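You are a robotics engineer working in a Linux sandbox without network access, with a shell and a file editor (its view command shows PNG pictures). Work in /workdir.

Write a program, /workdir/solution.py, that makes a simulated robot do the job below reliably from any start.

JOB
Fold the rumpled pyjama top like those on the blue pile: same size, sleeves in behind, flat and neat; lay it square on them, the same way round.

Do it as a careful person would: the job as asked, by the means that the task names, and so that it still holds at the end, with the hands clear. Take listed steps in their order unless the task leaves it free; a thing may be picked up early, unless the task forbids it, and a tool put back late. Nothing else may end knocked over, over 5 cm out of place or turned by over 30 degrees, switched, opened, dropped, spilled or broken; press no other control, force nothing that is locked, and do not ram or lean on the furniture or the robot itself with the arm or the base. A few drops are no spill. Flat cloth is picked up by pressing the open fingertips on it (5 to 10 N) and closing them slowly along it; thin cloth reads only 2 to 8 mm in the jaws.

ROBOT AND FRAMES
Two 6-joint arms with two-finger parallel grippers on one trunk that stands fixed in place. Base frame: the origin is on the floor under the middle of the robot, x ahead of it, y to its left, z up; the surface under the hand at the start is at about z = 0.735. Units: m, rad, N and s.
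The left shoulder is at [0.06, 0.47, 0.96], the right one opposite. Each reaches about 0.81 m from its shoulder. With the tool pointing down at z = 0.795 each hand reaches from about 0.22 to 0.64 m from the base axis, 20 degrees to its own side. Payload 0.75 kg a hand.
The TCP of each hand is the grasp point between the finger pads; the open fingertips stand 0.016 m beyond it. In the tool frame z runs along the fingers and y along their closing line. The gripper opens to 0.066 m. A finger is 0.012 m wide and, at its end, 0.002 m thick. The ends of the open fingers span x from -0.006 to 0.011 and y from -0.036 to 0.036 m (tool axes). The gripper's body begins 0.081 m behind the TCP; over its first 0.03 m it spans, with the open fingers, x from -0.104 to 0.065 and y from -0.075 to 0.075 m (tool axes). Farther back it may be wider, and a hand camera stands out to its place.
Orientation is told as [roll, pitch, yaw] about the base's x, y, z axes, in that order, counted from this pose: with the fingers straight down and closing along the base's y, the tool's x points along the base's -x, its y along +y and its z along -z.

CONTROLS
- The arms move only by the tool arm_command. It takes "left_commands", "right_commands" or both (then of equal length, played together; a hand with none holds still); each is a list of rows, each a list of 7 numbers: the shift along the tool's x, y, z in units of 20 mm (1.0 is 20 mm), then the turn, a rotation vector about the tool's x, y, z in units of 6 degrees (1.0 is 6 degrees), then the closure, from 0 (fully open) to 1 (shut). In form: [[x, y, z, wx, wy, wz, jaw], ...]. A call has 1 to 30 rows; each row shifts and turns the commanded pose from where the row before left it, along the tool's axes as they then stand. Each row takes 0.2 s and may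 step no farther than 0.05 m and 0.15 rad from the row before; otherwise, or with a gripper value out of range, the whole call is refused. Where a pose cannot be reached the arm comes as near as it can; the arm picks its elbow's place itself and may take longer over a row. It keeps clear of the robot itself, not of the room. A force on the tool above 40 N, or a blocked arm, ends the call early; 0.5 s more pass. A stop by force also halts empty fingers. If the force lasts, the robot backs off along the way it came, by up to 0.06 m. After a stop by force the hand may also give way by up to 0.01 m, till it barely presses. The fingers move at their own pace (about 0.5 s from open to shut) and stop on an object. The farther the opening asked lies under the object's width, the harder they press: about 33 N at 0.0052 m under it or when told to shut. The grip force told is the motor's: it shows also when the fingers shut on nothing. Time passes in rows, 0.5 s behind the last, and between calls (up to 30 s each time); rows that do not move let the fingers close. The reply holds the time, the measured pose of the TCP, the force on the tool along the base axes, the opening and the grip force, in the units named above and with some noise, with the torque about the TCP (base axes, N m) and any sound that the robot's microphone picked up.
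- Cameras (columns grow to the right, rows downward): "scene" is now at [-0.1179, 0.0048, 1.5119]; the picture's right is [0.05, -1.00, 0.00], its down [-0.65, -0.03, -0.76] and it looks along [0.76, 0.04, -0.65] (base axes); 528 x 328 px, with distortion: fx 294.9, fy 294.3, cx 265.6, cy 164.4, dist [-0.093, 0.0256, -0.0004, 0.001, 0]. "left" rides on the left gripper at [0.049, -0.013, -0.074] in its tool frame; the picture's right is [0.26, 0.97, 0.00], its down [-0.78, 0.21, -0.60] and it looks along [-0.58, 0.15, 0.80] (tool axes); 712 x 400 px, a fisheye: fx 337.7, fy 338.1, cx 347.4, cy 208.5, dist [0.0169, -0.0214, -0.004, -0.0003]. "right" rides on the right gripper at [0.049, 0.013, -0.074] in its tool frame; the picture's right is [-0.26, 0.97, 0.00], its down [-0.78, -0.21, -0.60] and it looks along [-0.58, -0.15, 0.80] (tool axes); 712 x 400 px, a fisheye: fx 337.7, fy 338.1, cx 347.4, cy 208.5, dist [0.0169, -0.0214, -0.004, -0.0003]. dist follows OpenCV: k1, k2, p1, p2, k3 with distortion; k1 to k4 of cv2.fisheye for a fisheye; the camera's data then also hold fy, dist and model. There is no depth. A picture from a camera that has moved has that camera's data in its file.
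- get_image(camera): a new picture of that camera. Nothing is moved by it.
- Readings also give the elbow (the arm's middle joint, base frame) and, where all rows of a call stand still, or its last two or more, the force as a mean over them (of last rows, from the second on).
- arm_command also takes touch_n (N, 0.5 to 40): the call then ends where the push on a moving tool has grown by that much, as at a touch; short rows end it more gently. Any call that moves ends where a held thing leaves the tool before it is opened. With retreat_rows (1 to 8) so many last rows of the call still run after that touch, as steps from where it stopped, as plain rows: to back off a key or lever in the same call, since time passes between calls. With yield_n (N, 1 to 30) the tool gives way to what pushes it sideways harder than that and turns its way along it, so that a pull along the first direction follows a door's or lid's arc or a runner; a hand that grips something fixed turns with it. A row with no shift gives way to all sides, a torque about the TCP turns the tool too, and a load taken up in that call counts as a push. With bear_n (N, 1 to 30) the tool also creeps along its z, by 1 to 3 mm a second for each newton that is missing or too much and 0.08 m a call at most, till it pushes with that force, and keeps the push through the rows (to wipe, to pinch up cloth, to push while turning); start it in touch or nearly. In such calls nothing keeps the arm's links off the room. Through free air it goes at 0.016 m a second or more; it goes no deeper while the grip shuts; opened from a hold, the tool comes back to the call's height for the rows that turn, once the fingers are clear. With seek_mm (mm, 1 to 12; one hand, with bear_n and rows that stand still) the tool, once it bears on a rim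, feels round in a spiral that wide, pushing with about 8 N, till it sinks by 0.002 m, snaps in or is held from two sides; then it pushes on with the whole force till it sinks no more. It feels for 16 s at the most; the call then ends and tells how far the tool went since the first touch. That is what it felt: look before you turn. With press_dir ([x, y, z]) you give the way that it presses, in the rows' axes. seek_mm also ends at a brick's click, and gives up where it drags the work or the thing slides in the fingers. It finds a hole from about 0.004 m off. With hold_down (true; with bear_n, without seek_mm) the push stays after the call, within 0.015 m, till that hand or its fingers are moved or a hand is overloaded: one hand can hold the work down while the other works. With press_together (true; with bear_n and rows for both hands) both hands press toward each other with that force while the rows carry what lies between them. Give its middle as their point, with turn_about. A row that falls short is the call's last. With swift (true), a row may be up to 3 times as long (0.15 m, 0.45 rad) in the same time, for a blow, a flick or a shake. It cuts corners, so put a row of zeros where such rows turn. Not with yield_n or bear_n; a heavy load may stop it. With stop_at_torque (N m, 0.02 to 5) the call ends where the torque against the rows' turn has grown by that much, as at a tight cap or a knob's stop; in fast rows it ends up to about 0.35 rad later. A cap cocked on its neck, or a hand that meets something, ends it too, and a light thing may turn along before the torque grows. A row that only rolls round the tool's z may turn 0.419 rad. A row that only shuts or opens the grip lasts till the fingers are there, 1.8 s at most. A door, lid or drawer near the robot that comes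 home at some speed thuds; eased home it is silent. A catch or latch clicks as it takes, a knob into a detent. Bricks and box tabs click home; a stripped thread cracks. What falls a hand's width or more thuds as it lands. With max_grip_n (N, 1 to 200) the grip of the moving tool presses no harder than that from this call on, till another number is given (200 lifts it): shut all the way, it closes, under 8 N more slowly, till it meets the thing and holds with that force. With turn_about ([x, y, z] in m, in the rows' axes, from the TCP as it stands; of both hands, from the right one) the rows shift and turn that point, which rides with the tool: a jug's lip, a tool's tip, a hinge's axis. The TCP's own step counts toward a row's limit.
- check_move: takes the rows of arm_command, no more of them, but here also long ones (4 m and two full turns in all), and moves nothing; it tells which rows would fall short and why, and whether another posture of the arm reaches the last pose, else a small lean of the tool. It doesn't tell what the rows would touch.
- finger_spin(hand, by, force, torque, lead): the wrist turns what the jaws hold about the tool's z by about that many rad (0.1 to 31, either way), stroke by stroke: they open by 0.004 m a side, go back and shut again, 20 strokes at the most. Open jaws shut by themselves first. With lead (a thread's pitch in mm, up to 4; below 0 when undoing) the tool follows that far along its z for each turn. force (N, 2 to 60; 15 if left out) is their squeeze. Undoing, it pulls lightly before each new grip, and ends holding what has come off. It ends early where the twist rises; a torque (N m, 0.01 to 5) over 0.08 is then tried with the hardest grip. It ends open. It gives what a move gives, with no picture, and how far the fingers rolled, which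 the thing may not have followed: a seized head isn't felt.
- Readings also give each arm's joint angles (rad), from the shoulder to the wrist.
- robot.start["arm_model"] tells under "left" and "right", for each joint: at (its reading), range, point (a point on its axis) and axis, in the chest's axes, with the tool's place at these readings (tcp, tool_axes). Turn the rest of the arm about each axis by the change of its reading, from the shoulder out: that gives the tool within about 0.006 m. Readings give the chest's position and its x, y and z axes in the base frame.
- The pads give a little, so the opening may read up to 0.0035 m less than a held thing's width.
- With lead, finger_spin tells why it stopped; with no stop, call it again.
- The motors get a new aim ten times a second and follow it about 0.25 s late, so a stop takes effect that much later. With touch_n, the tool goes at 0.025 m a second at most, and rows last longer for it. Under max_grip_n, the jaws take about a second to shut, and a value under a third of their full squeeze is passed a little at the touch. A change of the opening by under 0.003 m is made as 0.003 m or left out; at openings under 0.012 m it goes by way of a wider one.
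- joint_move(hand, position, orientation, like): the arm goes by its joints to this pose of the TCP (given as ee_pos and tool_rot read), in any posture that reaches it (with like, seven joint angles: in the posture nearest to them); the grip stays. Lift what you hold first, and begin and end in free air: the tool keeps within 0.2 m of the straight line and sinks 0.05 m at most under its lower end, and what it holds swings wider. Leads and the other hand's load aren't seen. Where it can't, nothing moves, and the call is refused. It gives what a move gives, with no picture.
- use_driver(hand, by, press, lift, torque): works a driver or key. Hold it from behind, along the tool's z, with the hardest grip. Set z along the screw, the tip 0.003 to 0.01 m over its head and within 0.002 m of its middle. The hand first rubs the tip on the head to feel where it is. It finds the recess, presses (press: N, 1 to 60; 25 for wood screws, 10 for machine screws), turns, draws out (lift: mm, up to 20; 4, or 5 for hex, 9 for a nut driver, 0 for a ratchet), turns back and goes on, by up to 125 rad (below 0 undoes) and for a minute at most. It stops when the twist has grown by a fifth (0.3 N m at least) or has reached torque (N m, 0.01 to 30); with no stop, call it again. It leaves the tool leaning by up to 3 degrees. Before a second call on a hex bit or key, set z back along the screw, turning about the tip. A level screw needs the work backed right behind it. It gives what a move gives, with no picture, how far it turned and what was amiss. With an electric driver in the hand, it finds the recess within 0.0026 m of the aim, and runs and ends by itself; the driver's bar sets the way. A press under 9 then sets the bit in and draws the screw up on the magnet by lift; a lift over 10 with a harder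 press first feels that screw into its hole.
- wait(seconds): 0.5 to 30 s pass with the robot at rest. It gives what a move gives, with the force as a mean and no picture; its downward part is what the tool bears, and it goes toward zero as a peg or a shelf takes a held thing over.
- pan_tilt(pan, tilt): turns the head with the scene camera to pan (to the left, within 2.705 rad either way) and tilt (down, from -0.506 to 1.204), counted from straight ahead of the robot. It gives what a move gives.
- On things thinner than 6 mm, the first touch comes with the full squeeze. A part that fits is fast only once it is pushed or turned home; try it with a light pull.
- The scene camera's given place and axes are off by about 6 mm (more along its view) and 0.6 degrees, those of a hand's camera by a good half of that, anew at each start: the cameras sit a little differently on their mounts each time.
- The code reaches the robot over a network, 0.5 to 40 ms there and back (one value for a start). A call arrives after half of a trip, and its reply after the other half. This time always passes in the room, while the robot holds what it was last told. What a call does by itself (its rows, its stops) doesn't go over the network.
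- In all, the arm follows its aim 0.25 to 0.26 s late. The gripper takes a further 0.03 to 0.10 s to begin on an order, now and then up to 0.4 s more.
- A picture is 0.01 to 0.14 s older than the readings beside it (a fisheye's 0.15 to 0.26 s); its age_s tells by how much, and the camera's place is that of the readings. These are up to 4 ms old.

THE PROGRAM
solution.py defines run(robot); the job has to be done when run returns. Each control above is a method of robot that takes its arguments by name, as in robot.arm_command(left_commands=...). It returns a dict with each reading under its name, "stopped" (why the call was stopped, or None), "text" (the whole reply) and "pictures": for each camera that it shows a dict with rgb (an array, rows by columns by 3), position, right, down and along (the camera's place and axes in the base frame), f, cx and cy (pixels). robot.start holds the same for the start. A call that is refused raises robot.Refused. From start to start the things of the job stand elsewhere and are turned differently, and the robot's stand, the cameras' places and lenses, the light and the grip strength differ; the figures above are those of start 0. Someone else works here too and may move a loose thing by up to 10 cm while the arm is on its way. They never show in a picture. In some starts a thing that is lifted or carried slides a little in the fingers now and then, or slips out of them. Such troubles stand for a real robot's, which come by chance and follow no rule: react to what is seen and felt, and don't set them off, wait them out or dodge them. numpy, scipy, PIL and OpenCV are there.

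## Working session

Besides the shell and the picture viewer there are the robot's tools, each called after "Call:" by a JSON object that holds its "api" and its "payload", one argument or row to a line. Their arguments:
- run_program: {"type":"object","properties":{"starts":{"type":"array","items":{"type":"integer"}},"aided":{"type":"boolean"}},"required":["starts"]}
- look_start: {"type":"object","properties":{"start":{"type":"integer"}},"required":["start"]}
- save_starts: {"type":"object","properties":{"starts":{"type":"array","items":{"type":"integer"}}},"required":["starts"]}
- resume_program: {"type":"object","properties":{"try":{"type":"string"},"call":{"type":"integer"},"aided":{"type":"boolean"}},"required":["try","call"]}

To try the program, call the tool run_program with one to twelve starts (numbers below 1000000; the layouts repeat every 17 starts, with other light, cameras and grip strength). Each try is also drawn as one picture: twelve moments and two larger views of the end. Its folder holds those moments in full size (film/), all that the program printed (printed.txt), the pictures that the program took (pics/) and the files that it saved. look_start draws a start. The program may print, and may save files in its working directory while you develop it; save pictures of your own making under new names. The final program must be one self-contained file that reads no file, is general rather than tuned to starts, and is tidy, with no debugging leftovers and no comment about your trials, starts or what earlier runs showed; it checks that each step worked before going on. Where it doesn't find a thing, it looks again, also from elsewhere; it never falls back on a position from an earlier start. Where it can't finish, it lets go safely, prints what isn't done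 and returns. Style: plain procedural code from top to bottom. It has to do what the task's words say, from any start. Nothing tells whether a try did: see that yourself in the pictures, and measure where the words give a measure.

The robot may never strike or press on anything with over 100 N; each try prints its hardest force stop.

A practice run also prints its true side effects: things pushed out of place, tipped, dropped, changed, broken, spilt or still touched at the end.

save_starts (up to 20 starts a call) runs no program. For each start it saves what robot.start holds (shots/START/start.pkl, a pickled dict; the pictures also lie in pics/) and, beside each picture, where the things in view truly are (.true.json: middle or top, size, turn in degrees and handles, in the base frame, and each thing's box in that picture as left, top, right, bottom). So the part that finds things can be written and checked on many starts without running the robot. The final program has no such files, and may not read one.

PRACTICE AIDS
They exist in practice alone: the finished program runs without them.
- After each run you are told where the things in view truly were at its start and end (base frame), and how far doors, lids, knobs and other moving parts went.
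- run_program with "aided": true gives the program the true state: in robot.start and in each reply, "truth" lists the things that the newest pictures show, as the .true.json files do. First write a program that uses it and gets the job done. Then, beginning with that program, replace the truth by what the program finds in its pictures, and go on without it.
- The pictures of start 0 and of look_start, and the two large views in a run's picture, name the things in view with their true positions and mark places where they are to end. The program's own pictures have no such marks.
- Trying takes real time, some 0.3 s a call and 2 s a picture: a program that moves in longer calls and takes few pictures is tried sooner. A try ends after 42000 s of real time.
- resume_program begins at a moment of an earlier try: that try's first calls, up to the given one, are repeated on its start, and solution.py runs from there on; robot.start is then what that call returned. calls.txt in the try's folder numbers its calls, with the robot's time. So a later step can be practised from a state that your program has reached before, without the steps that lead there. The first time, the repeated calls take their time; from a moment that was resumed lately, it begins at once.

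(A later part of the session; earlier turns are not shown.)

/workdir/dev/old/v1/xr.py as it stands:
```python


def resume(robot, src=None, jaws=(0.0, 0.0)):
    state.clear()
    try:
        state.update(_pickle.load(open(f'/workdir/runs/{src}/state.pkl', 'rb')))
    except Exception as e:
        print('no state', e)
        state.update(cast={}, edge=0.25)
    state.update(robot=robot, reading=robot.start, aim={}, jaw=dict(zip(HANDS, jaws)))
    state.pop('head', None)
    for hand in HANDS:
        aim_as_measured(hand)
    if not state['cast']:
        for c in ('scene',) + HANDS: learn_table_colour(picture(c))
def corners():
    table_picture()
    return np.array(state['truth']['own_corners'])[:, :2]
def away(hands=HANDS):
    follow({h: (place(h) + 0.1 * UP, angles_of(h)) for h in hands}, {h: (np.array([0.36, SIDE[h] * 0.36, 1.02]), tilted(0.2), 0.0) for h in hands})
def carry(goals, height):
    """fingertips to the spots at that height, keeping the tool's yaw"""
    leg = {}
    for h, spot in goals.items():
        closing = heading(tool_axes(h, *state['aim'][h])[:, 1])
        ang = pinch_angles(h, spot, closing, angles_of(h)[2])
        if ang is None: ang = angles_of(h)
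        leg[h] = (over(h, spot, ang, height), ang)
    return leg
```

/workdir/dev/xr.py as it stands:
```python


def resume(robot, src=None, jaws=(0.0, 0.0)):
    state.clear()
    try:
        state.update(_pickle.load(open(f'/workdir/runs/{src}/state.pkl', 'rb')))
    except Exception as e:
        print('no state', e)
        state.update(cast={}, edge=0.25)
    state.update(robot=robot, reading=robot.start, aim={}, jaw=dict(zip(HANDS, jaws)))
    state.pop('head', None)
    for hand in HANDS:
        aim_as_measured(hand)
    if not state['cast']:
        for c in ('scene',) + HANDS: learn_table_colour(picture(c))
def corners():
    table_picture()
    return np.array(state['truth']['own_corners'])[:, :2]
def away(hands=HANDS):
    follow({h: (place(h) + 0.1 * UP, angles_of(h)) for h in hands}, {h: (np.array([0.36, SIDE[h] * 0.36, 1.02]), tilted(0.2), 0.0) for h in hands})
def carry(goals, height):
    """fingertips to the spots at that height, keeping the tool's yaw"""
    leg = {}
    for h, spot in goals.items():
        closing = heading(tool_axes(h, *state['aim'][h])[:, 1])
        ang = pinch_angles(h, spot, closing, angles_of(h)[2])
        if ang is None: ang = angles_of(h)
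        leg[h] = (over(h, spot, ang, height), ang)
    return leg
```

View /workdir/pics/a.png

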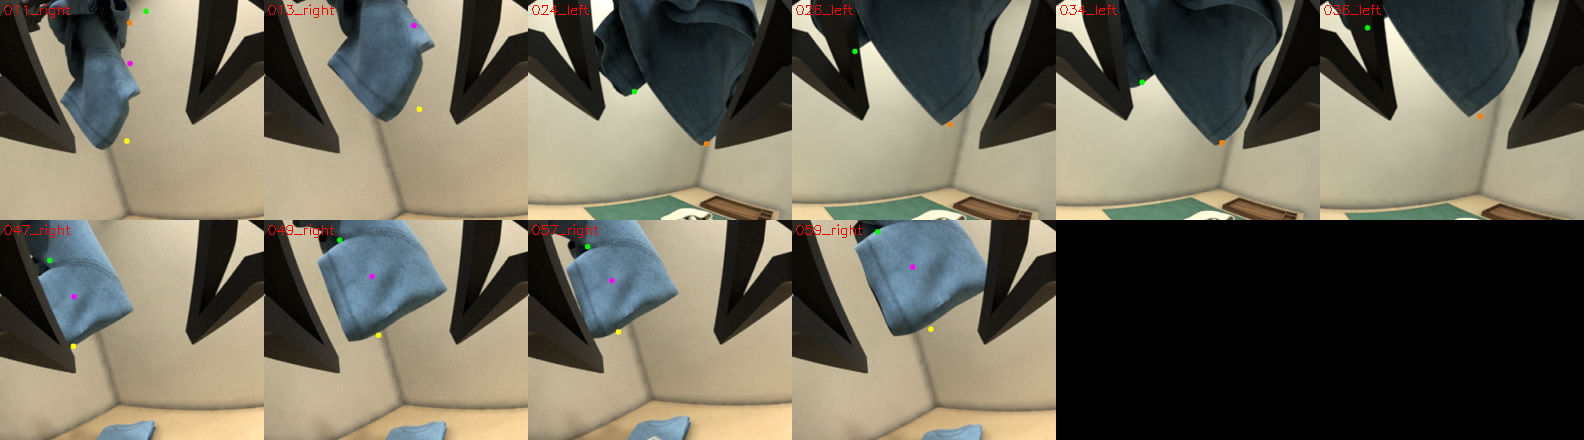

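```bash
cd /workdir/dev; ls -la; cat build.sh; wc -l p*.py x4.py xr.py hooks.py
```

```text
total 144
drwxr-xr-x 3 agent agent  4096 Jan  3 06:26 .
drwxr-xr-x 8 agent agent  4096 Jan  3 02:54 ..
-rw-r--r-- 1 agent agent  1097 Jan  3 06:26 all.py
-rw-r--r-- 1 agent agent   890 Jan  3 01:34 base0.py
-rw-r--r-- 1 agent agent  5291 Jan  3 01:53 base1.py
-rwxr-xr-x 1 agent agent   114 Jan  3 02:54 build.sh
-rw-r--r-- 1 agent agent  2982 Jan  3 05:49 fake.py
-rw-r--r-- 1 agent agent  1233 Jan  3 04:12 grid.py
-rw-r--r-- 1 agent agent  2655 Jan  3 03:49 hooks.py
-rwxr-xr-x 1 agent agent   206 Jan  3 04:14 lg.sh
-rw-r--r-- 1 agent agent  1387 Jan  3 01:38 mont.py
drwxr-xr-x 3 agent agent  4096 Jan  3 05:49 old
-rw-r--r-- 1 agent agent 12367 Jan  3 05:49 p1_core.py
-rw-r--r-- 1 agent agent  4655 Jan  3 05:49 p2_table.py
-rw-r--r-- 1 agent agent  5521 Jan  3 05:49 p2_zfit.py
-rw-r--r-- 1 agent agent  7786 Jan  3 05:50 p3_air.py
-rw-r--r-- 1 agent agent  5054 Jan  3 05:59 p4_pinch.py
-rw-r--r-- 1 agent agent  5758 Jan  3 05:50 p5_fold.py
-rw-r--r-- 1 agent agent  3906 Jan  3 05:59 p6_pile.py
-rw-r--r-- 1 agent agent   353 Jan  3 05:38 p8_begin.py
-rw-r--r-- 1 agent agent  2938 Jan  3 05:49 sim1.py
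-rwxr-xr-x 1 agent agent   307 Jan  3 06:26 sm.sh
-rw-r--r-- 1 agent agent  3687 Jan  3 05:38 tst.py
-rw-r--r-- 1 agent agent  1429 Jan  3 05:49 x4.py
-rw-r--r-- 1 agent agent  1160 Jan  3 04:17 xr.py
#!/bin/bash
cd /workdir/dev; cat p[0-8]_*.py "$@" hooks.py > ../solution.py; python3 -m py_compile ../solution.py
  304 p1_core.py
   95 p2_table.py
  107 p2_zfit.py
  168 p3_air.py
   89 p4_pinch.py
  115 p5_fold.py
   76 p6_pile.py
   10 p8_begin.py
   38 x4.py
   29 xr.py
   54 hooks.py
 1085 total
```

```bash
cd /workdir/dev; cat p1_core.py p2_table.py
```

```text
"""Spread a rumpled pyjama top, fold it like those on the pile and lay it on them."""
import cv2
import numpy as np
from scipy import ndimage, optimize
from scipy.spatial.transform import Rotation

HANDS = ("left", "right")
SIDE = {"left": 1.0, "right": -1.0}
OTHER = {"left": "right", "right": "left"}
SHOULDER = {"left": np.array([0.06, 0.47, 0.96]), "right": np.array([0.06, -0.47, 0.96])}
TOOL_DOWN = np.diag([-1.0, 1.0, -1.0])
UP = np.array([0.0, 0.0, 1.0])
TOOL_LENGTH = 0.2       # wrist to TCP
ARM_LENGTH = 0.606      # shoulder to wrist
WRIST_REACH = 0.588     # the same with the elbow still a little bent
TCP_REACH = 0.765
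FULL_OPENING = 0.066
TABLE_Z = 0.735

CELL = 0.002            # the map of the table: rows run along x, columns along y
MAP_X = np.arange(0.16, 0.92, CELL)
MAP_Y = np.arange(-0.50, 0.66, CELL)
MAP_XY = np.stack(np.meshgrid(MAP_X, MAP_Y, indexing="ij"), axis=-1)

state = {}


# ---------------------------------------------------------------- geometry

def unit(v):
    return np.asarray(v, float) / (np.linalg.norm(v) + 1e-12)


def heading(v):
    return np.arctan2(v[1], v[0])


def direction(angle):
    return np.array([np.cos(angle), np.sin(angle)])


def wrap(angle):
    return (angle + np.pi) % (2 * np.pi) - np.pi


def at(xy, z):
    return np.array([xy[0], xy[1], z])


def arm_heading(hand, point):
    return heading(np.asarray(point)[:2] - SHOULDER[hand][:2])


def tool_axes(hand, point, angles):
    """The tool's axes from its outward tilt, sideways lean and twist, all counted from the arm's own plane."""
    tilt, lean, twist = angles
    turn = Rotation.from_euler("z", arm_heading(hand, point)) * Rotation.from_euler("YXZ", [-tilt, lean, twist])
    return turn.as_matrix() @ TOOL_DOWN


def tool_angles(hand, point, axes):
    turn = Rotation.from_euler("z", -arm_heading(hand, point)) * Rotation.from_matrix(axes @ TOOL_DOWN)
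    return turn.as_euler("YXZ") * [-1, 1, 1]


def posture(hand, point, tilt, lean):
    """Distance from the shoulder to the wrist, and how far the wrist bends down from the forearm."""
    offset = point - SHOULDER[hand]
    out = np.hypot(np.hypot(offset[0], offset[1]) - TOOL_LENGTH * np.sin(tilt) * np.cos(lean), TOOL_LENGTH * np.sin(lean))
    rise = offset[2] + TOOL_LENGTH * np.cos(tilt) * np.cos(lean)
    stretch = np.hypot(out, rise)
    forearm = np.arctan2(rise, out) - np.arccos(np.minimum(stretch / ARM_LENGTH, 1.0))
    return stretch, forearm + np.pi / 2 - tilt


def within_reach(hand, point, angles):
    """The nearest pose in which neither the elbow nor the wrist comes close to straight."""
    offset = point - SHOULDER[hand]
    point = SHOULDER[hand] + offset * min(1.0, TCP_REACH / np.linalg.norm(offset))
    tilts = np.arange(-0.9, 2.3, 0.002)
    for lean in np.linspace(angles[1], 0.0, 41):
        stretch, bend = posture(hand, point, tilts, lean)
        fine = tilts[(stretch <= WRIST_REACH) & (np.hypot(bend, lean) >= 0.25) & (bend >= 0) & (bend <= 2.1)]
        if len(fine):
            break
    return point, np.array([np.clip(angles[0], fine[0], fine[-1]), lean, angles[2]])


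def tilted(tilt):
    return np.array([tilt, 0.0, 0.0])


def leaning(hand, point, yaw, pitch, toward):
    """The angles of a tool that is turned by yaw and whose fingers lean by pitch toward a heading."""
    turn = Rotation.from_rotvec(pitch * at(direction(toward - np.pi / 2), 0.0)) * Rotation.from_euler("z", yaw)
    return tool_angles(hand, point, turn.as_matrix() @ TOOL_DOWN)


# ---------------------------------------------------------------- motion

def measured(hand):
    reading = state["reading"]
    turn = Rotation.from_euler("xyz", reading[hand + "_tool_rot"]).as_matrix()
    return np.array(reading[hand + "_ee_pos"]), turn @ TOOL_DOWN


def aim_as_measured(hand):
    point, axes = measured(hand)
    state["aim"][hand] = (point, tool_angles(hand, point, axes))


def place(hand):
    return state["aim"][hand][0]


def angles_of(hand):
    return state["aim"][hand][1]


def holding(hand):
    return state["jaw"][hand] == 1.0 and state["reading"][hand + "_width"] > 0.0006


def closure(opening):
    return 1.0 - opening / FULL_OPENING


def play(paths, **options):
    """Run one row for each (point, angles, closure) of the hands' paths; True if all were run."""
    count = len(next(iter(paths.values())))
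    for first in range(0, count, 30):
        commands = {}
        for hand, path in paths.items():
            point, axes = place(hand), tool_axes(hand, *state["aim"][hand])
            rows = []
            for next_point, angles, jaw in path[first:first + 30]:
                next_axes = tool_axes(hand, next_point, angles)
                shift = axes.T @ (next_point - point) / 0.02
                turn = Rotation.from_matrix(axes.T @ next_axes).as_rotvec() / np.radians(6)
                rows.append([float(v) for v in (*shift, *turn, jaw)])
                point, axes = next_point, next_axes
            commands[hand + "_commands"] = rows
            state["aim"][hand], state["jaw"][hand] = (point, angles), jaw
        reply = state["reading"] = state["robot"].arm_command(**commands, **options)
        if reply["stopped"] or "out of reach" in reply["text"]:
            for hand in paths:
                aim_as_measured(hand)
            return False
    return True


def follow(*legs, step=0.048, rest=0, **options):
    """Move through waypoints; each leg maps a hand to (point, angles) or (point, angles, closure)."""
    hands = [hand for hand in HANDS if any(hand in leg for leg in legs)]
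    last = {hand: np.hstack([*state["aim"][hand], state["jaw"][hand]]) for hand in hands}
    paths = {hand: [] for hand in hands}
    for leg in legs:
        fine, effort = {}, np.zeros(60)
        for hand in hands:
            goal = last[hand].copy()
            if hand in leg:
                goal[:4 + len(leg[hand])] = np.hstack(leg[hand])
            fine[hand] = np.linspace(last[hand], goal, 61)
            for row in fine[hand][1:]:
                row[:3], row[3:6] = within_reach(hand, row[:3], row[3:6])
            turns = Rotation.from_matrix([tool_axes(hand, row[:3], row[3:6]) for row in fine[hand]])
            effort = np.max([effort, np.linalg.norm(np.diff(fine[hand][:, :3], axis=0), axis=1) / step,
                             (turns[:-1].inv() * turns[1:]).magnitude() / 0.135], axis=0)
            last[hand] = fine[hand][-1]
        effort = np.append(0.0, np.cumsum(effort + 1e-6))
        for mark in np.linspace(0, effort[-1], int(np.ceil(effort[-1])) + 1)[1:]:
            for hand in hands:
                row = np.array([np.interp(mark, effort, column) for column in fine[hand].T])
                paths[hand].append((row[:3], row[3:6], float(np.clip(row[6], 0, 1))))
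    return play({hand: path + path[-1:] * rest for hand, path in paths.items()}, **options)


def settle(targets, tolerance=0.005):
    """Make up for the joints' friction: move on by what each hand is still short of its target."""
    short = {hand: point - measured(hand)[0] for hand, point in targets.items()}
    if max(np.linalg.norm(way) for way in short.values()) > tolerance:
        follow({hand: (place(hand) + way, angles_of(hand)) for hand, way in short.items()})


def set_jaws(hands, *closures, **options):
    """One row for each closure, with the hands standing still."""
    return play({hand: [(*state["aim"][hand], jaw) for jaw in closures] for hand in hands}, **options)


def parked(hand):
    return np.array([0.24, SIDE[hand] * 0.50, 1.03]), tilted(0.3), 0.0


def turn_head(pan, tilt):
    if state.get("head") != (pan, tilt):
        state["reading"] = state["robot"].pan_tilt(pan=pan, tilt=tilt)
        state["head"] = (pan, tilt)


# ---------------------------------------------------------------- pictures

def picture(camera):
    pic = dict(state["robot"].get_image(camera=camera)["pictures"][camera])
    pic["camera"] = camera
    if camera == "scene":
        pic["given"] = dict(pic)
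        pic = remounted(pic, state["mount"])
    return pic


def remounted(pic, error):
    """The picture with its camera turned and shifted on its mount."""
    axes = camera_axes(pic["given"])
    right, down, along = Rotation.from_rotvec(error[:3]).as_matrix() @ axes
    return dict(pic, right=right, down=down, along=along, position=pic["given"]["position"] + error[3:] @ axes)


def add_sighting(pic, seen, found):
    """Correct the scene camera's mount with a point that it saw at one place and a hand found at another."""
    state["sightings"].append((pic, project(pic, seen), found))

    def misfit(error):
        pixels = [(project(remounted(view, error), point) - pixel) / 1.5 for view, pixel, point in state["sightings"]]
        return np.hstack([*pixels, error[:3] / 0.012, error[3:] / 0.007])
    state["mount"] = optimize.least_squares(misfit, state["mount"], loss="soft_l1", x_scale=0.01).x


def camera_axes(pic):
    return np.stack([pic["right"], pic["down"], pic["along"]])


def project(pic, points):
    """Pixels (column, row) of points in the base frame."""
    local = (np.asarray(points, float) - pic["position"]) @ camera_axes(pic).T
    x, y, z = local[..., 0], local[..., 1], local[..., 2]
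    k = pic["dist"]
    if pic["model"] == "fisheye":
        radius = np.hypot(x, y) + 1e-9
        angle = np.minimum(np.arctan2(radius, z), 1.4)
        scale = angle * (1 + k[0] * angle ** 2 + k[1] * angle ** 4 + k[2] * angle ** 6 + k[3] * angle ** 8) / radius
        u, v = x * scale, y * scale
    else:
        x, y = x / np.maximum(z, 1e-3), y / np.maximum(z, 1e-3)
        r2 = np.minimum(x * x + y * y, 2.0)
        scale = 1 + k[0] * r2 + k[1] * r2 ** 2 + k[4] * r2 ** 3
        u = x * scale + 2 * k[2] * x * y + k[3] * (r2 + 2 * x * x)
        v = y * scale + k[2] * (r2 + 2 * y * y) + 2 * k[3] * x * y
    return np.stack([pic["f"] * u + pic["cx"], pic["fy"] * v + pic["cy"]], axis=-1)


def rays(pic, pixels):
    """Unit directions in the base frame through pixels (column, row)."""
    lens = np.array([[pic["f"], 0, pic["cx"]], [0, pic["fy"], pic["cy"]], [0, 0, 1.0]])
    undistort = cv2.fisheye.undistortPoints if pic["model"] == "fisheye" else cv2.undistortPoints
    flat = undistort(np.asarray(pixels, float).reshape(-1, 1, 2), lens, np.asarray(pic["dist"], float))[:, 0]
    result = np.column_stack([flat, np.ones(len(flat))]) @ camera_axes(pic)
    return result / np.linalg.norm(result, axis=1, keepdims=True)


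def sample(pic, image, points, outside=0.0):
    """The image's values at the pixels of an array of points."""
    pixels = project(pic, points).astype(np.float32)
    shape = pixels.shape[:-1]
    pixels = pixels.reshape(shape[0], -1, 2)
    values = cv2.remap(image.astype(np.float32), pixels[..., 0], pixels[..., 1], cv2.INTER_LINEAR,
                       borderValue=outside)
    return values.reshape(shape + image.shape[2:])


def map_points(z):
    return np.dstack([MAP_XY, np.full(MAP_XY.shape[:2], z)])


def hues(pic):
    """Blue against red and against green, as logarithms, and the brightness."""
    rgb = cv2.GaussianBlur(pic["rgb"].astype(np.float32), (0, 0), 0.7 if pic["camera"] == "scene" else 1.3) + 4
    return np.log(rgb[..., 2] / rgb[..., 0]), np.log(rgb[..., 2] / rgb[..., 1]), rgb.mean(axis=2)


def learn_table_colour(pic):
    """Each camera has its own colour cast; the bare table serves as its grey card."""
    values = sample(pic, np.dstack(hues(pic)), map_points(TABLE_Z)[80:280:3, 130:500:3]).reshape(-1, 3)
    values = values[values[:, 2] > 0.6 * np.percentile(values[:, 2], 90)]
    warm = values[values[:, 0] < np.percentile(values[:, 0], 20) + 0.12]
    state["cast"][pic["camera"]] = np.median(warm[:, :2], axis=0)


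def blueness(pic):
    """About 0 on the table, the wall and the mat, 0.5 on the cloth's outline and 1 on the cloth."""
    red, green, _ = hues(pic)
    cast = state["cast"][pic["camera"]]
    return np.minimum((red - cast[0]) / 0.92, (green - cast[1] - 0.05) / 0.43)


def cloth_pixels(pic):
    blue = blueness(pic)
    sure = ndimage.binary_opening(blue > 0.68, np.ones((2, 2)))
    shaded = ndimage.binary_opening(blue > 0.46, np.ones((3, 3)))
    return ndimage.binary_dilation(sure, iterations=25, mask=shaded)


def largest(mask):
    labels, count = ndimage.label(mask)
    return labels == 1 + np.argmax(np.bincount(labels.ravel())[1:]) if count else mask


# ---------------------------------------------------------------- the table and the pile

PILE_SIZE = np.array([0.229, 0.189])    # along and across a folded top
PILE_TOP = TABLE_Z + 0.042


def table_picture():
    turn_head(0.1, 0.85)
    return picture("scene")


def cloth_map(pic, z):
    """Where the plane at height z looks blue, prints and creases included."""
    points = map_points(z)
    blue = sample(pic, blueness(pic), points)
    sure = ndimage.binary_opening(blue > 0.72, np.ones((3, 3))) & (MAP_XY[..., 0] > state.get("edge", 0.0) - 0.03)
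    mask = ndimage.binary_dilation(sure, iterations=6, mask=blue > 0.52)
    holes, count = ndimage.label(ndimage.binary_fill_holes(mask) & ~mask)
    small = np.bincount(holes.ravel()) < 0.007 / CELL ** 2
    return mask | (small[holes] & (holes > 0)), blue


def print_map(mask, blue):
    """The pale print within the cloth."""
    return ndimage.binary_erosion(mask, iterations=5) & (blue < 0.62)


def find_front_edge(pic):
    red, _, light = (sample(pic, layer, map_points(TABLE_Z))[:, 140:330] for layer in hues(pic))
    bare = (np.abs(red - state["cast"]["scene"][0]) < 0.2) & (light > 0.5 * np.median(light))
    return MAP_X[np.argmax(bare.mean(axis=1) > 0.5)]


def box_coordinates(centre, angle, points=MAP_XY):
    offset = points - centre
    return offset @ direction(angle), offset @ direction(angle + np.pi / 2)


def find_pile(pic):
    """Middle of the pile's top and the heading of its collar: a blue rectangle with the print on one half."""
    mask, blue = cloth_map(pic, PILE_TOP)
    layers = [layer[::2, ::2].astype(np.float32) for layer in (mask, print_map(mask, blue))]
    grid = np.stack(np.meshgrid(*[np.arange(-45, 46) * 2 * CELL] * 2, indexing="ij"), axis=-1)
    best = (-np.inf,)
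    for angle in np.radians(np.arange(0, 360, 5)):
        along, across = box_coordinates(0.0, angle, grid)
        outside = np.maximum(np.abs(along) - PILE_SIZE[0] / 2, np.abs(across) - PILE_SIZE[1] / 2)
        rim, band = (outside < 0) & (outside > -0.025), (outside > 0.008) & (outside < 0.03)
        spot = np.abs(along + 0.05) + np.abs(across) < 0.05
        kernels = rim / rim.sum() - band / band.sum(), spot / spot.sum()
        score = sum(cv2.filter2D(layer, -1, kernel.astype(np.float32), borderType=cv2.BORDER_CONSTANT)
                    for layer, kernel in zip(layers, kernels))
        row, column = np.unravel_index(score.argmax(), score.shape)
        best = max(best, (score.max(), MAP_X[2 * row], MAP_Y[2 * column], wrap(angle)))
    return {"score": best[0], "centre": np.array(best[1:3]), "angle": best[3]}


def pile_shadow(pic, pile, z, margin):
    """The part of the plane at height z that the pile hides from the camera."""
    hidden = np.zeros(MAP_XY.shape[:2], bool)
    eye = pic["position"]
    for level in np.linspace(TABLE_Z, PILE_TOP, 4):
        seen = eye[:2] + (MAP_XY - eye[:2]) * (eye[2] - level) / (eye[2] - z)
        along, across = box_coordinates(pile["centre"], pile["angle"], seen)
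        hidden |= (np.abs(along) < PILE_SIZE[0] / 2 + margin) & (np.abs(across) < PILE_SIZE[1] / 2 + margin)
    return hidden


def find_right_limit(pic):
    """The left end of the small things that stand to the right: they differ sharply from their surroundings."""
    light = np.clip(sample(pic, hues(pic)[2], map_points(TABLE_Z)), 0, 255).astype(np.uint8)
    around = cv2.medianBlur(light, 21).astype(float)
    busy = ndimage.uniform_filter((np.abs(light - around) > 0.2 * around).astype(float), 7) > 0.3
    busy &= ~ndimage.binary_dilation(cloth_map(pic, TABLE_Z)[0], iterations=12)
    busy &= (np.abs(MAP_XY[..., 0] - state["edge"] - 0.22) < 0.2) & (MAP_XY[..., 1] < 0)
    return max(MAP_XY[busy][:, 1], default=MAP_Y[0])


def survey(z=TABLE_Z + 0.003):
    """With the hands out of the way, look at the table: the picture, the outline of the loose top and its print."""
    follow({hand: parked(hand) for hand in HANDS})
    pic = table_picture()
    state["edge"] = find_front_edge(pic)
    pile = find_pile(pic)
    if "pile" not in state or pile["score"] > 1.0:
        state["pile"] = pile
    corners = [state["pile"]["centre"][1] + along * np.sin(state["pile"]["angle"]) + across * np.cos(state["pile"]["angle"])
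               for along, across in PILE_SIZE / 2 * [[1, 1], [1, -1], [-1, 1], [-1, -1]]]
    state["lane"] = (find_right_limit(pic), min(corners))
    mask, blue = cloth_map(pic, z)
    hidden = pile_shadow(pic, state["pile"], z, 0.012)
    mask = largest(ndimage.binary_opening(mask & ~hidden, np.ones((3, 3))))
    return {"pic": pic, "mask": mask, "print": print_map(mask, blue), "hidden": hidden, "z": z}
```

```bash
cd /workdir/dev; cat p2_zfit.py p3_air.py
```

```text
# ---------------------------------------------------------------- the shape of the top

LENGTH, BODY, FOLD_LINE = 0.42, 0.15, PILE_SIZE[1] / 2      # BODY and FOLD_LINE are counted from the middle
PRINT_SPOT = (0.0, -0.152)
# One half of the outline, as (to the left, toward the collar) from the nape, with the name of the stretch before it.
OPEN_SHAPE = [((0.0, 0.0), ""), ((0.03, 0.002), "neck"), ((0.05, 0.012), "neck"), ((0.065, 0.0), "neck"),
              ((0.145, -0.036), "shoulder"), ((0.245, -0.098), "sleeve"), ((0.193, -0.178), "sleeve"),
              ((BODY, -0.165), "sleeve"), ((BODY, -LENGTH), "side"), ((0.0, -LENGTH), "hem")]
STRIP_SHAPE = OPEN_SHAPE[:4] + [((FOLD_LINE, -0.014), "shoulder"), ((FOLD_LINE, -LENGTH), "side"), ((0.0, -LENGTH), "hem")]


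def on_top(fit, points):
    """Table positions of points given as (to the left, toward the collar) from the nape."""
    axes = np.stack([direction(fit["angle"] + np.pi / 2), direction(fit["angle"])])
    return fit["nape"] + (np.asarray(points) * fit["scale"]) @ axes


def in_top(fit, points):
    along, across = box_coordinates(fit["nape"], fit["angle"], points)
    return np.stack([across, along], axis=-1) / fit["scale"]


def lookup(layer, points):
    cells = (np.asarray(points) - MAP_XY[0, 0]) / CELL
    return ndimage.map_coordinates(np.asarray(layer, np.float32), np.moveaxis(cells, -1, 0), order=1, mode="nearest")


def depth_in(mask):
    """The distance from the outline: above 0 inside, below 0 outside."""
    return CELL * ndimage.gaussian_filter(ndimage.distance_transform_edt(mask) - ndimage.distance_transform_edt(~mask), 1)


def outline_samples(shape):
    """Points along both halves of an outline, their outward normals and their (name, side)."""
    points, normals, names = [], [], []
    for (start, _), (end, name) in zip(shape, shape[1:]):
        edge = np.subtract(end, start)
        count = int(np.ceil(np.linalg.norm(edge) / 0.008))
        for share in (np.arange(count) + 0.5) / count:
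            for side in (1, -1):
                points.append((start + share * edge) * [side, 1])
                normals.append(unit([-edge[1], edge[0]]) * [side, 1])
                names.append((name, side))
    return np.array(points), np.array(normals), names


def rough_fits(mask, shape, angles):
    """The best place of the shape for each angle, as (score, angle, nape)."""
    half = np.array([point for point, _ in shape])
    polygon = np.vstack([half, half[::-1] * [-1, 1]]) + [0.0, 0.2]
    image, step = mask[::2, ::2].astype(np.float32), 2 * CELL
    for angle in angles:
        corners = on_top({"nape": 0.0, "angle": angle, "scale": 1.0}, polygon) / step + 75
        inside = cv2.fillPoly(np.zeros((151, 151), np.uint8), [np.round(corners[:, ::-1]).astype(np.int32)], 1)
        depth = ndimage.distance_transform_edt(inside) - ndimage.distance_transform_edt(1 - inside)
        kernel = np.clip(depth / 2, -1, 1) * np.clip(2 - np.abs(depth) / 3, 0, 1) + 0.3 * inside
        score = cv2.filter2D(image, -1, kernel.astype(np.float32), borderType=cv2.BORDER_CONSTANT)
        row, column = np.unravel_index(score.argmax(), score.shape)
        yield score.max(), angle, MAP_XY[2 * row, 2 * column] + 0.2 * direction(angle)


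def fit_top(mask, shape=OPEN_SHAPE, near_angle=None):
    """Where the top lies, and for each (name, side) how much of that stretch of its outline shows."""
    angles = np.radians(np.arange(0, 360, 5)) if near_angle is None else near_angle + np.radians(np.arange(-30, 31, 5))
    depth = depth_in(mask)
    points, normals, names = outline_samples(shape)

    def as_fit(values):
        return {"nape": values[:2], "angle": values[2], "scale": values[3:]}

    def showing(values, tolerance):
        inner, rim, outer = (lookup(depth, on_top(as_fit(values), points + way * normals)) for way in (-0.008, 0, 0.008))
        return (np.abs(rim) < tolerance) & (inner - outer > 0.009)

    fits = []
    for _, angle, nape in sorted(rough_fits(mask, shape, angles), key=lambda fit: -fit[0])[:6]:
        values = np.array([*nape, angle, 1.0, 1.0])
        for tolerance in (0.02, 0.012, 0.008):
            rim = points[showing(values, tolerance)]
            values = optimize.least_squares(
                lambda v: np.hstack([lookup(depth, on_top(as_fit(v), rim)) / 0.004, (v[3:] - 1) / 0.012]),
                values, loss="soft_l1", diff_step=1e-3, x_scale=[0.01, 0.01, 0.05, 0.05, 0.05], max_nfev=15).x
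        shown = showing(values, 0.013)
        parts = {part: np.mean([seen for seen, name in zip(shown, names) if name == part]) for part in set(names)}
        fits.append(dict(as_fit(values), score=showing(values, 0.008).mean(), shows=parts))
    return max(fits, key=lambda fit: fit["score"])


def tip_of(mask, way, radius=0.035):
    """The cloth's farthest point in a direction, and the middle of the cloth around that point."""
    cloth = MAP_XY[mask]
    tip = cloth[np.argmax(cloth @ way)]
    return tip, cloth[np.linalg.norm(cloth - tip, axis=1) < radius].mean(axis=0)


def best_side(fit):
    """The side of the top whose outline shows best, and how well its worst stretch does."""
    showing = {side: [fit["shows"][part, side] for part in ("shoulder", "sleeve", "side")] for side in (1, -1)}
    side = max(showing, key=lambda side: sum(showing[side]))
    return side, min(showing[side])


def face_up(view, fit):
    near = np.linalg.norm(in_top(fit, MAP_XY[view["print"]]) - PRINT_SPOT, axis=1) < 0.05
    return near.sum() * CELL ** 2 > 0.0004


# ---------------------------------------------------------------- shaking out the heap

def hang_pose(hand, z):
    return np.array([0.42, SIDE[hand] * 0.1, z]), tilted(1.4)


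def ready_pose(hand, z):
    return np.array([0.38, SIDE[hand] * 0.16, z]), tilted(1.1), 0.0


def pick_heap():
    """Take a shallow hold in the middle of whatever lies there; the hand that has it, or None."""
    for height in (0.045, 0.025, 0.012):
        mask = survey(TABLE_Z + height / 2)["mask"]
        if mask.sum() * CELL ** 2 < 0.008:
            continue
        depth = ndimage.distance_transform_edt(mask)
        spot = MAP_XY[np.unravel_index(depth.argmax(), depth.shape)]
        hand = "left" if np.linalg.norm(spot - SHOULDER["left"][:2]) < 0.7 or spot[1] > 0 else "right"
        point = at(spot, TABLE_Z + height - 0.008)
        angles = within_reach(hand, point + 0.05 * UP, tilted(0.0))[1]
        follow({hand: (point + 0.13 * UP, angles)}, {hand: (point + 0.03 * UP, angles)}, {hand: (point, angles)})
        set_jaws([hand], 0.35, 0.7, 1.0)
        if holding(hand):
            follow({hand: (point + 0.15 * UP, angles)},
                   {hand: hang_pose(hand, 1.4), OTHER[hand]: ready_pose(OTHER[hand], 1.12)})
            if holding(hand):
                return hand
        follow({hand: (place(hand) + 0.12 * UP, angles_of(hand), 0.0)})
    return None


def lowest_in_scene(holder):
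    """The scene camera's place and its line of sight to the lower end of what hangs from the hand."""
    turn_head(0.0, 0.52)
    pic = picture("scene")
    drop, aside = np.meshgrid(np.arange(0, 0.66, 0.002), np.arange(-0.14, 0.14, 0.002), indexing="ij")
    grid = measured(holder)[0] + np.dstack([np.full(drop.shape, 0.02), aside, -drop])
    labels, _ = ndimage.label(ndimage.binary_closing(sample(pic, cloth_pixels(pic), grid) > 0.5, iterations=4))
    upper = labels[20:80]
    if not upper.any():
        return None
    cloth = labels == np.bincount(upper[upper > 0]).argmax()
    last = np.flatnonzero(cloth.any(axis=1))[-1]
    return pic["position"], at(grid[last - 3:last + 1][cloth[last - 3:last + 1]].mean(axis=0), grid[last, 0, 2])


def lowest_from_hand(hand, eye, tip, span):
    """Cross the scene camera's line from the eye to the tip with the hand camera's line to the lowest cloth."""
    pic = picture(hand)
    ahead = unit((tip - pic["position"]) * [1, 1, 0])
    rise, aside = np.meshgrid(np.arange(-span, span, 0.001), np.arange(-span, span, 0.001), indexing="ij")
    grid = tip + rise[..., None] * UP + aside[..., None] * np.cross(UP, ahead)
    blue = ndimage.binary_opening(hues(pic)[0] - state["cast"][hand][0] > 0.42, np.ones((5, 5)))
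    labels, _ = ndimage.label(sample(pic, blue, grid) > 0.5)
    cloth = np.isin(labels, labels[-1]) & (labels > 0)
    if cloth.sum() < 100:
        return None
    first = np.argmax(cloth.any(axis=1))
    sight = at(grid[first:first + 12][cloth[first:first + 12]].mean(axis=0), grid[first, 0, 2]) - pic["position"]
    share = np.linalg.solve(np.column_stack([sight[:2], (eye - tip)[:2]]), (eye - pic["position"])[:2])[0]
    return pic["position"] + share * sight


def take_lowest(holder):
    """With the free hand, take the lowest tip of what hangs from the holder; the length between them, or None."""
    hand, angles = OTHER[holder], tilted(1.25)
    for depth in (0.026, 0.034, 0.042):
        line = lowest_in_scene(holder) if holding(holder) else None
        if line is None:
            return None
        eye, tip = line
        for back, rise, span in ((0.15, 0.02, 0.1), (0.055, -0.008, 0.035)):
            point = at(tip[:2] - back * direction(arm_heading(hand, tip)), max(tip[2], 0.84) + rise)
            follow({hand: (point, angles, 0.0)}, rest=1)
            found = lowest_from_hand(hand, eye, tip, span)
            if found is not None:
                tip = found
        grip = tip + depth * UP + 0.004 * measured(hand)[1][:, 2]
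        aim = grip + (place(hand) - measured(hand)[0]) * [1, 1, 0]
        follow({hand: (aim - (depth + 0.016) * UP, angles)}, {hand: (aim, angles)}, step=0.03)
        settle({hand: grip})
        set_jaws([hand], 1.0)
        if holding(hand):
            return np.linalg.norm(measured(hand)[0] - measured(holder)[0])
        follow({hand: (grip - 0.05 * UP, angles, 0.0)}, {hand: ready_pose(hand, grip[2] - 0.03)}, rest=2)
    return None


def abreast(x, y, z, gap, tilt):
    """Both hands side by side, gap apart."""
    return {hand: (np.array([x, y + SIDE[hand] * gap / 2, z]), tilted(tilt)) for hand in HANDS}


def hand_over(giver, length):
    """Let go with one hand, so that the cloth swings down clear of the other and then hangs from it."""
    taker = OTHER[giver]
    follow(abreast(0.43, 0.0, 1.3, 0.85 * length, 1.3))
    set_jaws([giver], 0.0)
    follow({giver: (place(giver) + [-0.04, SIDE[giver] * 0.08, 0.0], angles_of(giver))},
           {giver: ready_pose(giver, 1.08), taker: hang_pose(taker, 1.51)}, rest=2)
    return taker


def sleeve_hand():
    """Which hand has a sleeve, if the top hangs flat between that sleeve and the opposite corner of the hem."""
    turn_head(0.0, 0.52)
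    pic = picture("scene")
    held = {hand: measured(hand)[0] for hand in HANDS}
    middle = (held["left"] + held["right"]) / 2
    drop, y = MAP_XY[..., 0] - 0.3, MAP_XY[..., 1]
    plane = np.dstack([np.full(y.shape, middle[0] + 0.02), y, middle[2] - drop])
    mask = ndimage.binary_fill_holes(sample(pic, cloth_pixels(pic), plane) > 0.5)
    fit = fit_top(largest(mask & (drop < 0.38) & (y < held["left"][1]) & (y > held["right"][1])))
    if fit["score"] < 0.3:
        return None
    return "left" if fit["nape"][1] > middle[1] else "right"


def let_go():
    set_jaws(HANDS, 0.3)
    follow({hand: (place(hand) + [-0.02, 0.0, 0.1], angles_of(hand)) for hand in HANDS})


def lay_diagonally(sleeve, gap):
    """Draw the stretched top onto the table toward the robot, the sleeve ending nearest to it."""
    right, left = state["lane"]
    right -= 0.04 * (sleeve == "left")
    hem_y = np.clip((right + left) / 2 - SIDE[sleeve] * 0.22, right + 0.02, left - 0.025)
    hem = np.array([state["edge"] + 0.15, hem_y])
    back = direction(SIDE[sleeve] * 0.35)
    ends = {OTHER[sleeve]: hem, sleeve: hem + gap * SIDE[sleeve] * direction(heading(back) + np.pi / 2)}
    legs = [{hand: (at(end + way * back, TABLE_Z + height), tilted(tilt)) for hand, end in ends.items()}
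            for way, height, tilt in ((0.33, 0.35, 1.1), (0.05, 0.075, 0.6), (0.0, 0.045, 0.4))]
    last = legs[-1][sleeve][0]
    last[1] = np.clip(last[1], right - 0.02, left + 0.06)
    follow(*legs)
    let_go()


def spread_heap():
    """Hang the top from its lowest tips in turn till it is held across its diagonal, and lay it down so."""
    holder = pick_heap()
    length = take_lowest(holder) if holder else None
    for _ in range(4):
        if length is None:
            break
        if length > 0.44:
            follow(abreast(0.5, -0.04, 1.22, length + 0.015, 1.2), rest=2)
            sleeve = sleeve_hand()
            if sleeve and all(holding(hand) for hand in HANDS):
                lay_diagonally(sleeve, length + 0.015)
                return
        holder = hand_over(holder, length)
        length = take_lowest(holder)
    put_down()


def put_down():
    """Lower whatever the hands hold onto the free part of the table and let go."""
    holders = [hand for hand in HANDS if holding(hand)]
    if holders:
        poses = abreast(state["edge"] + 0.17, np.mean(state["lane"]), TABLE_Z + 0.1, 0.3 * (len(holders) - 1), 0.5)
        follow({hand: poses[hand] if hand in holders else parked(hand) for hand in HANDS})
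        set_jaws(holders, 0.0)
        follow({hand: (place(hand) + 0.12 * UP, angles_of(hand)) for hand in holders})
```

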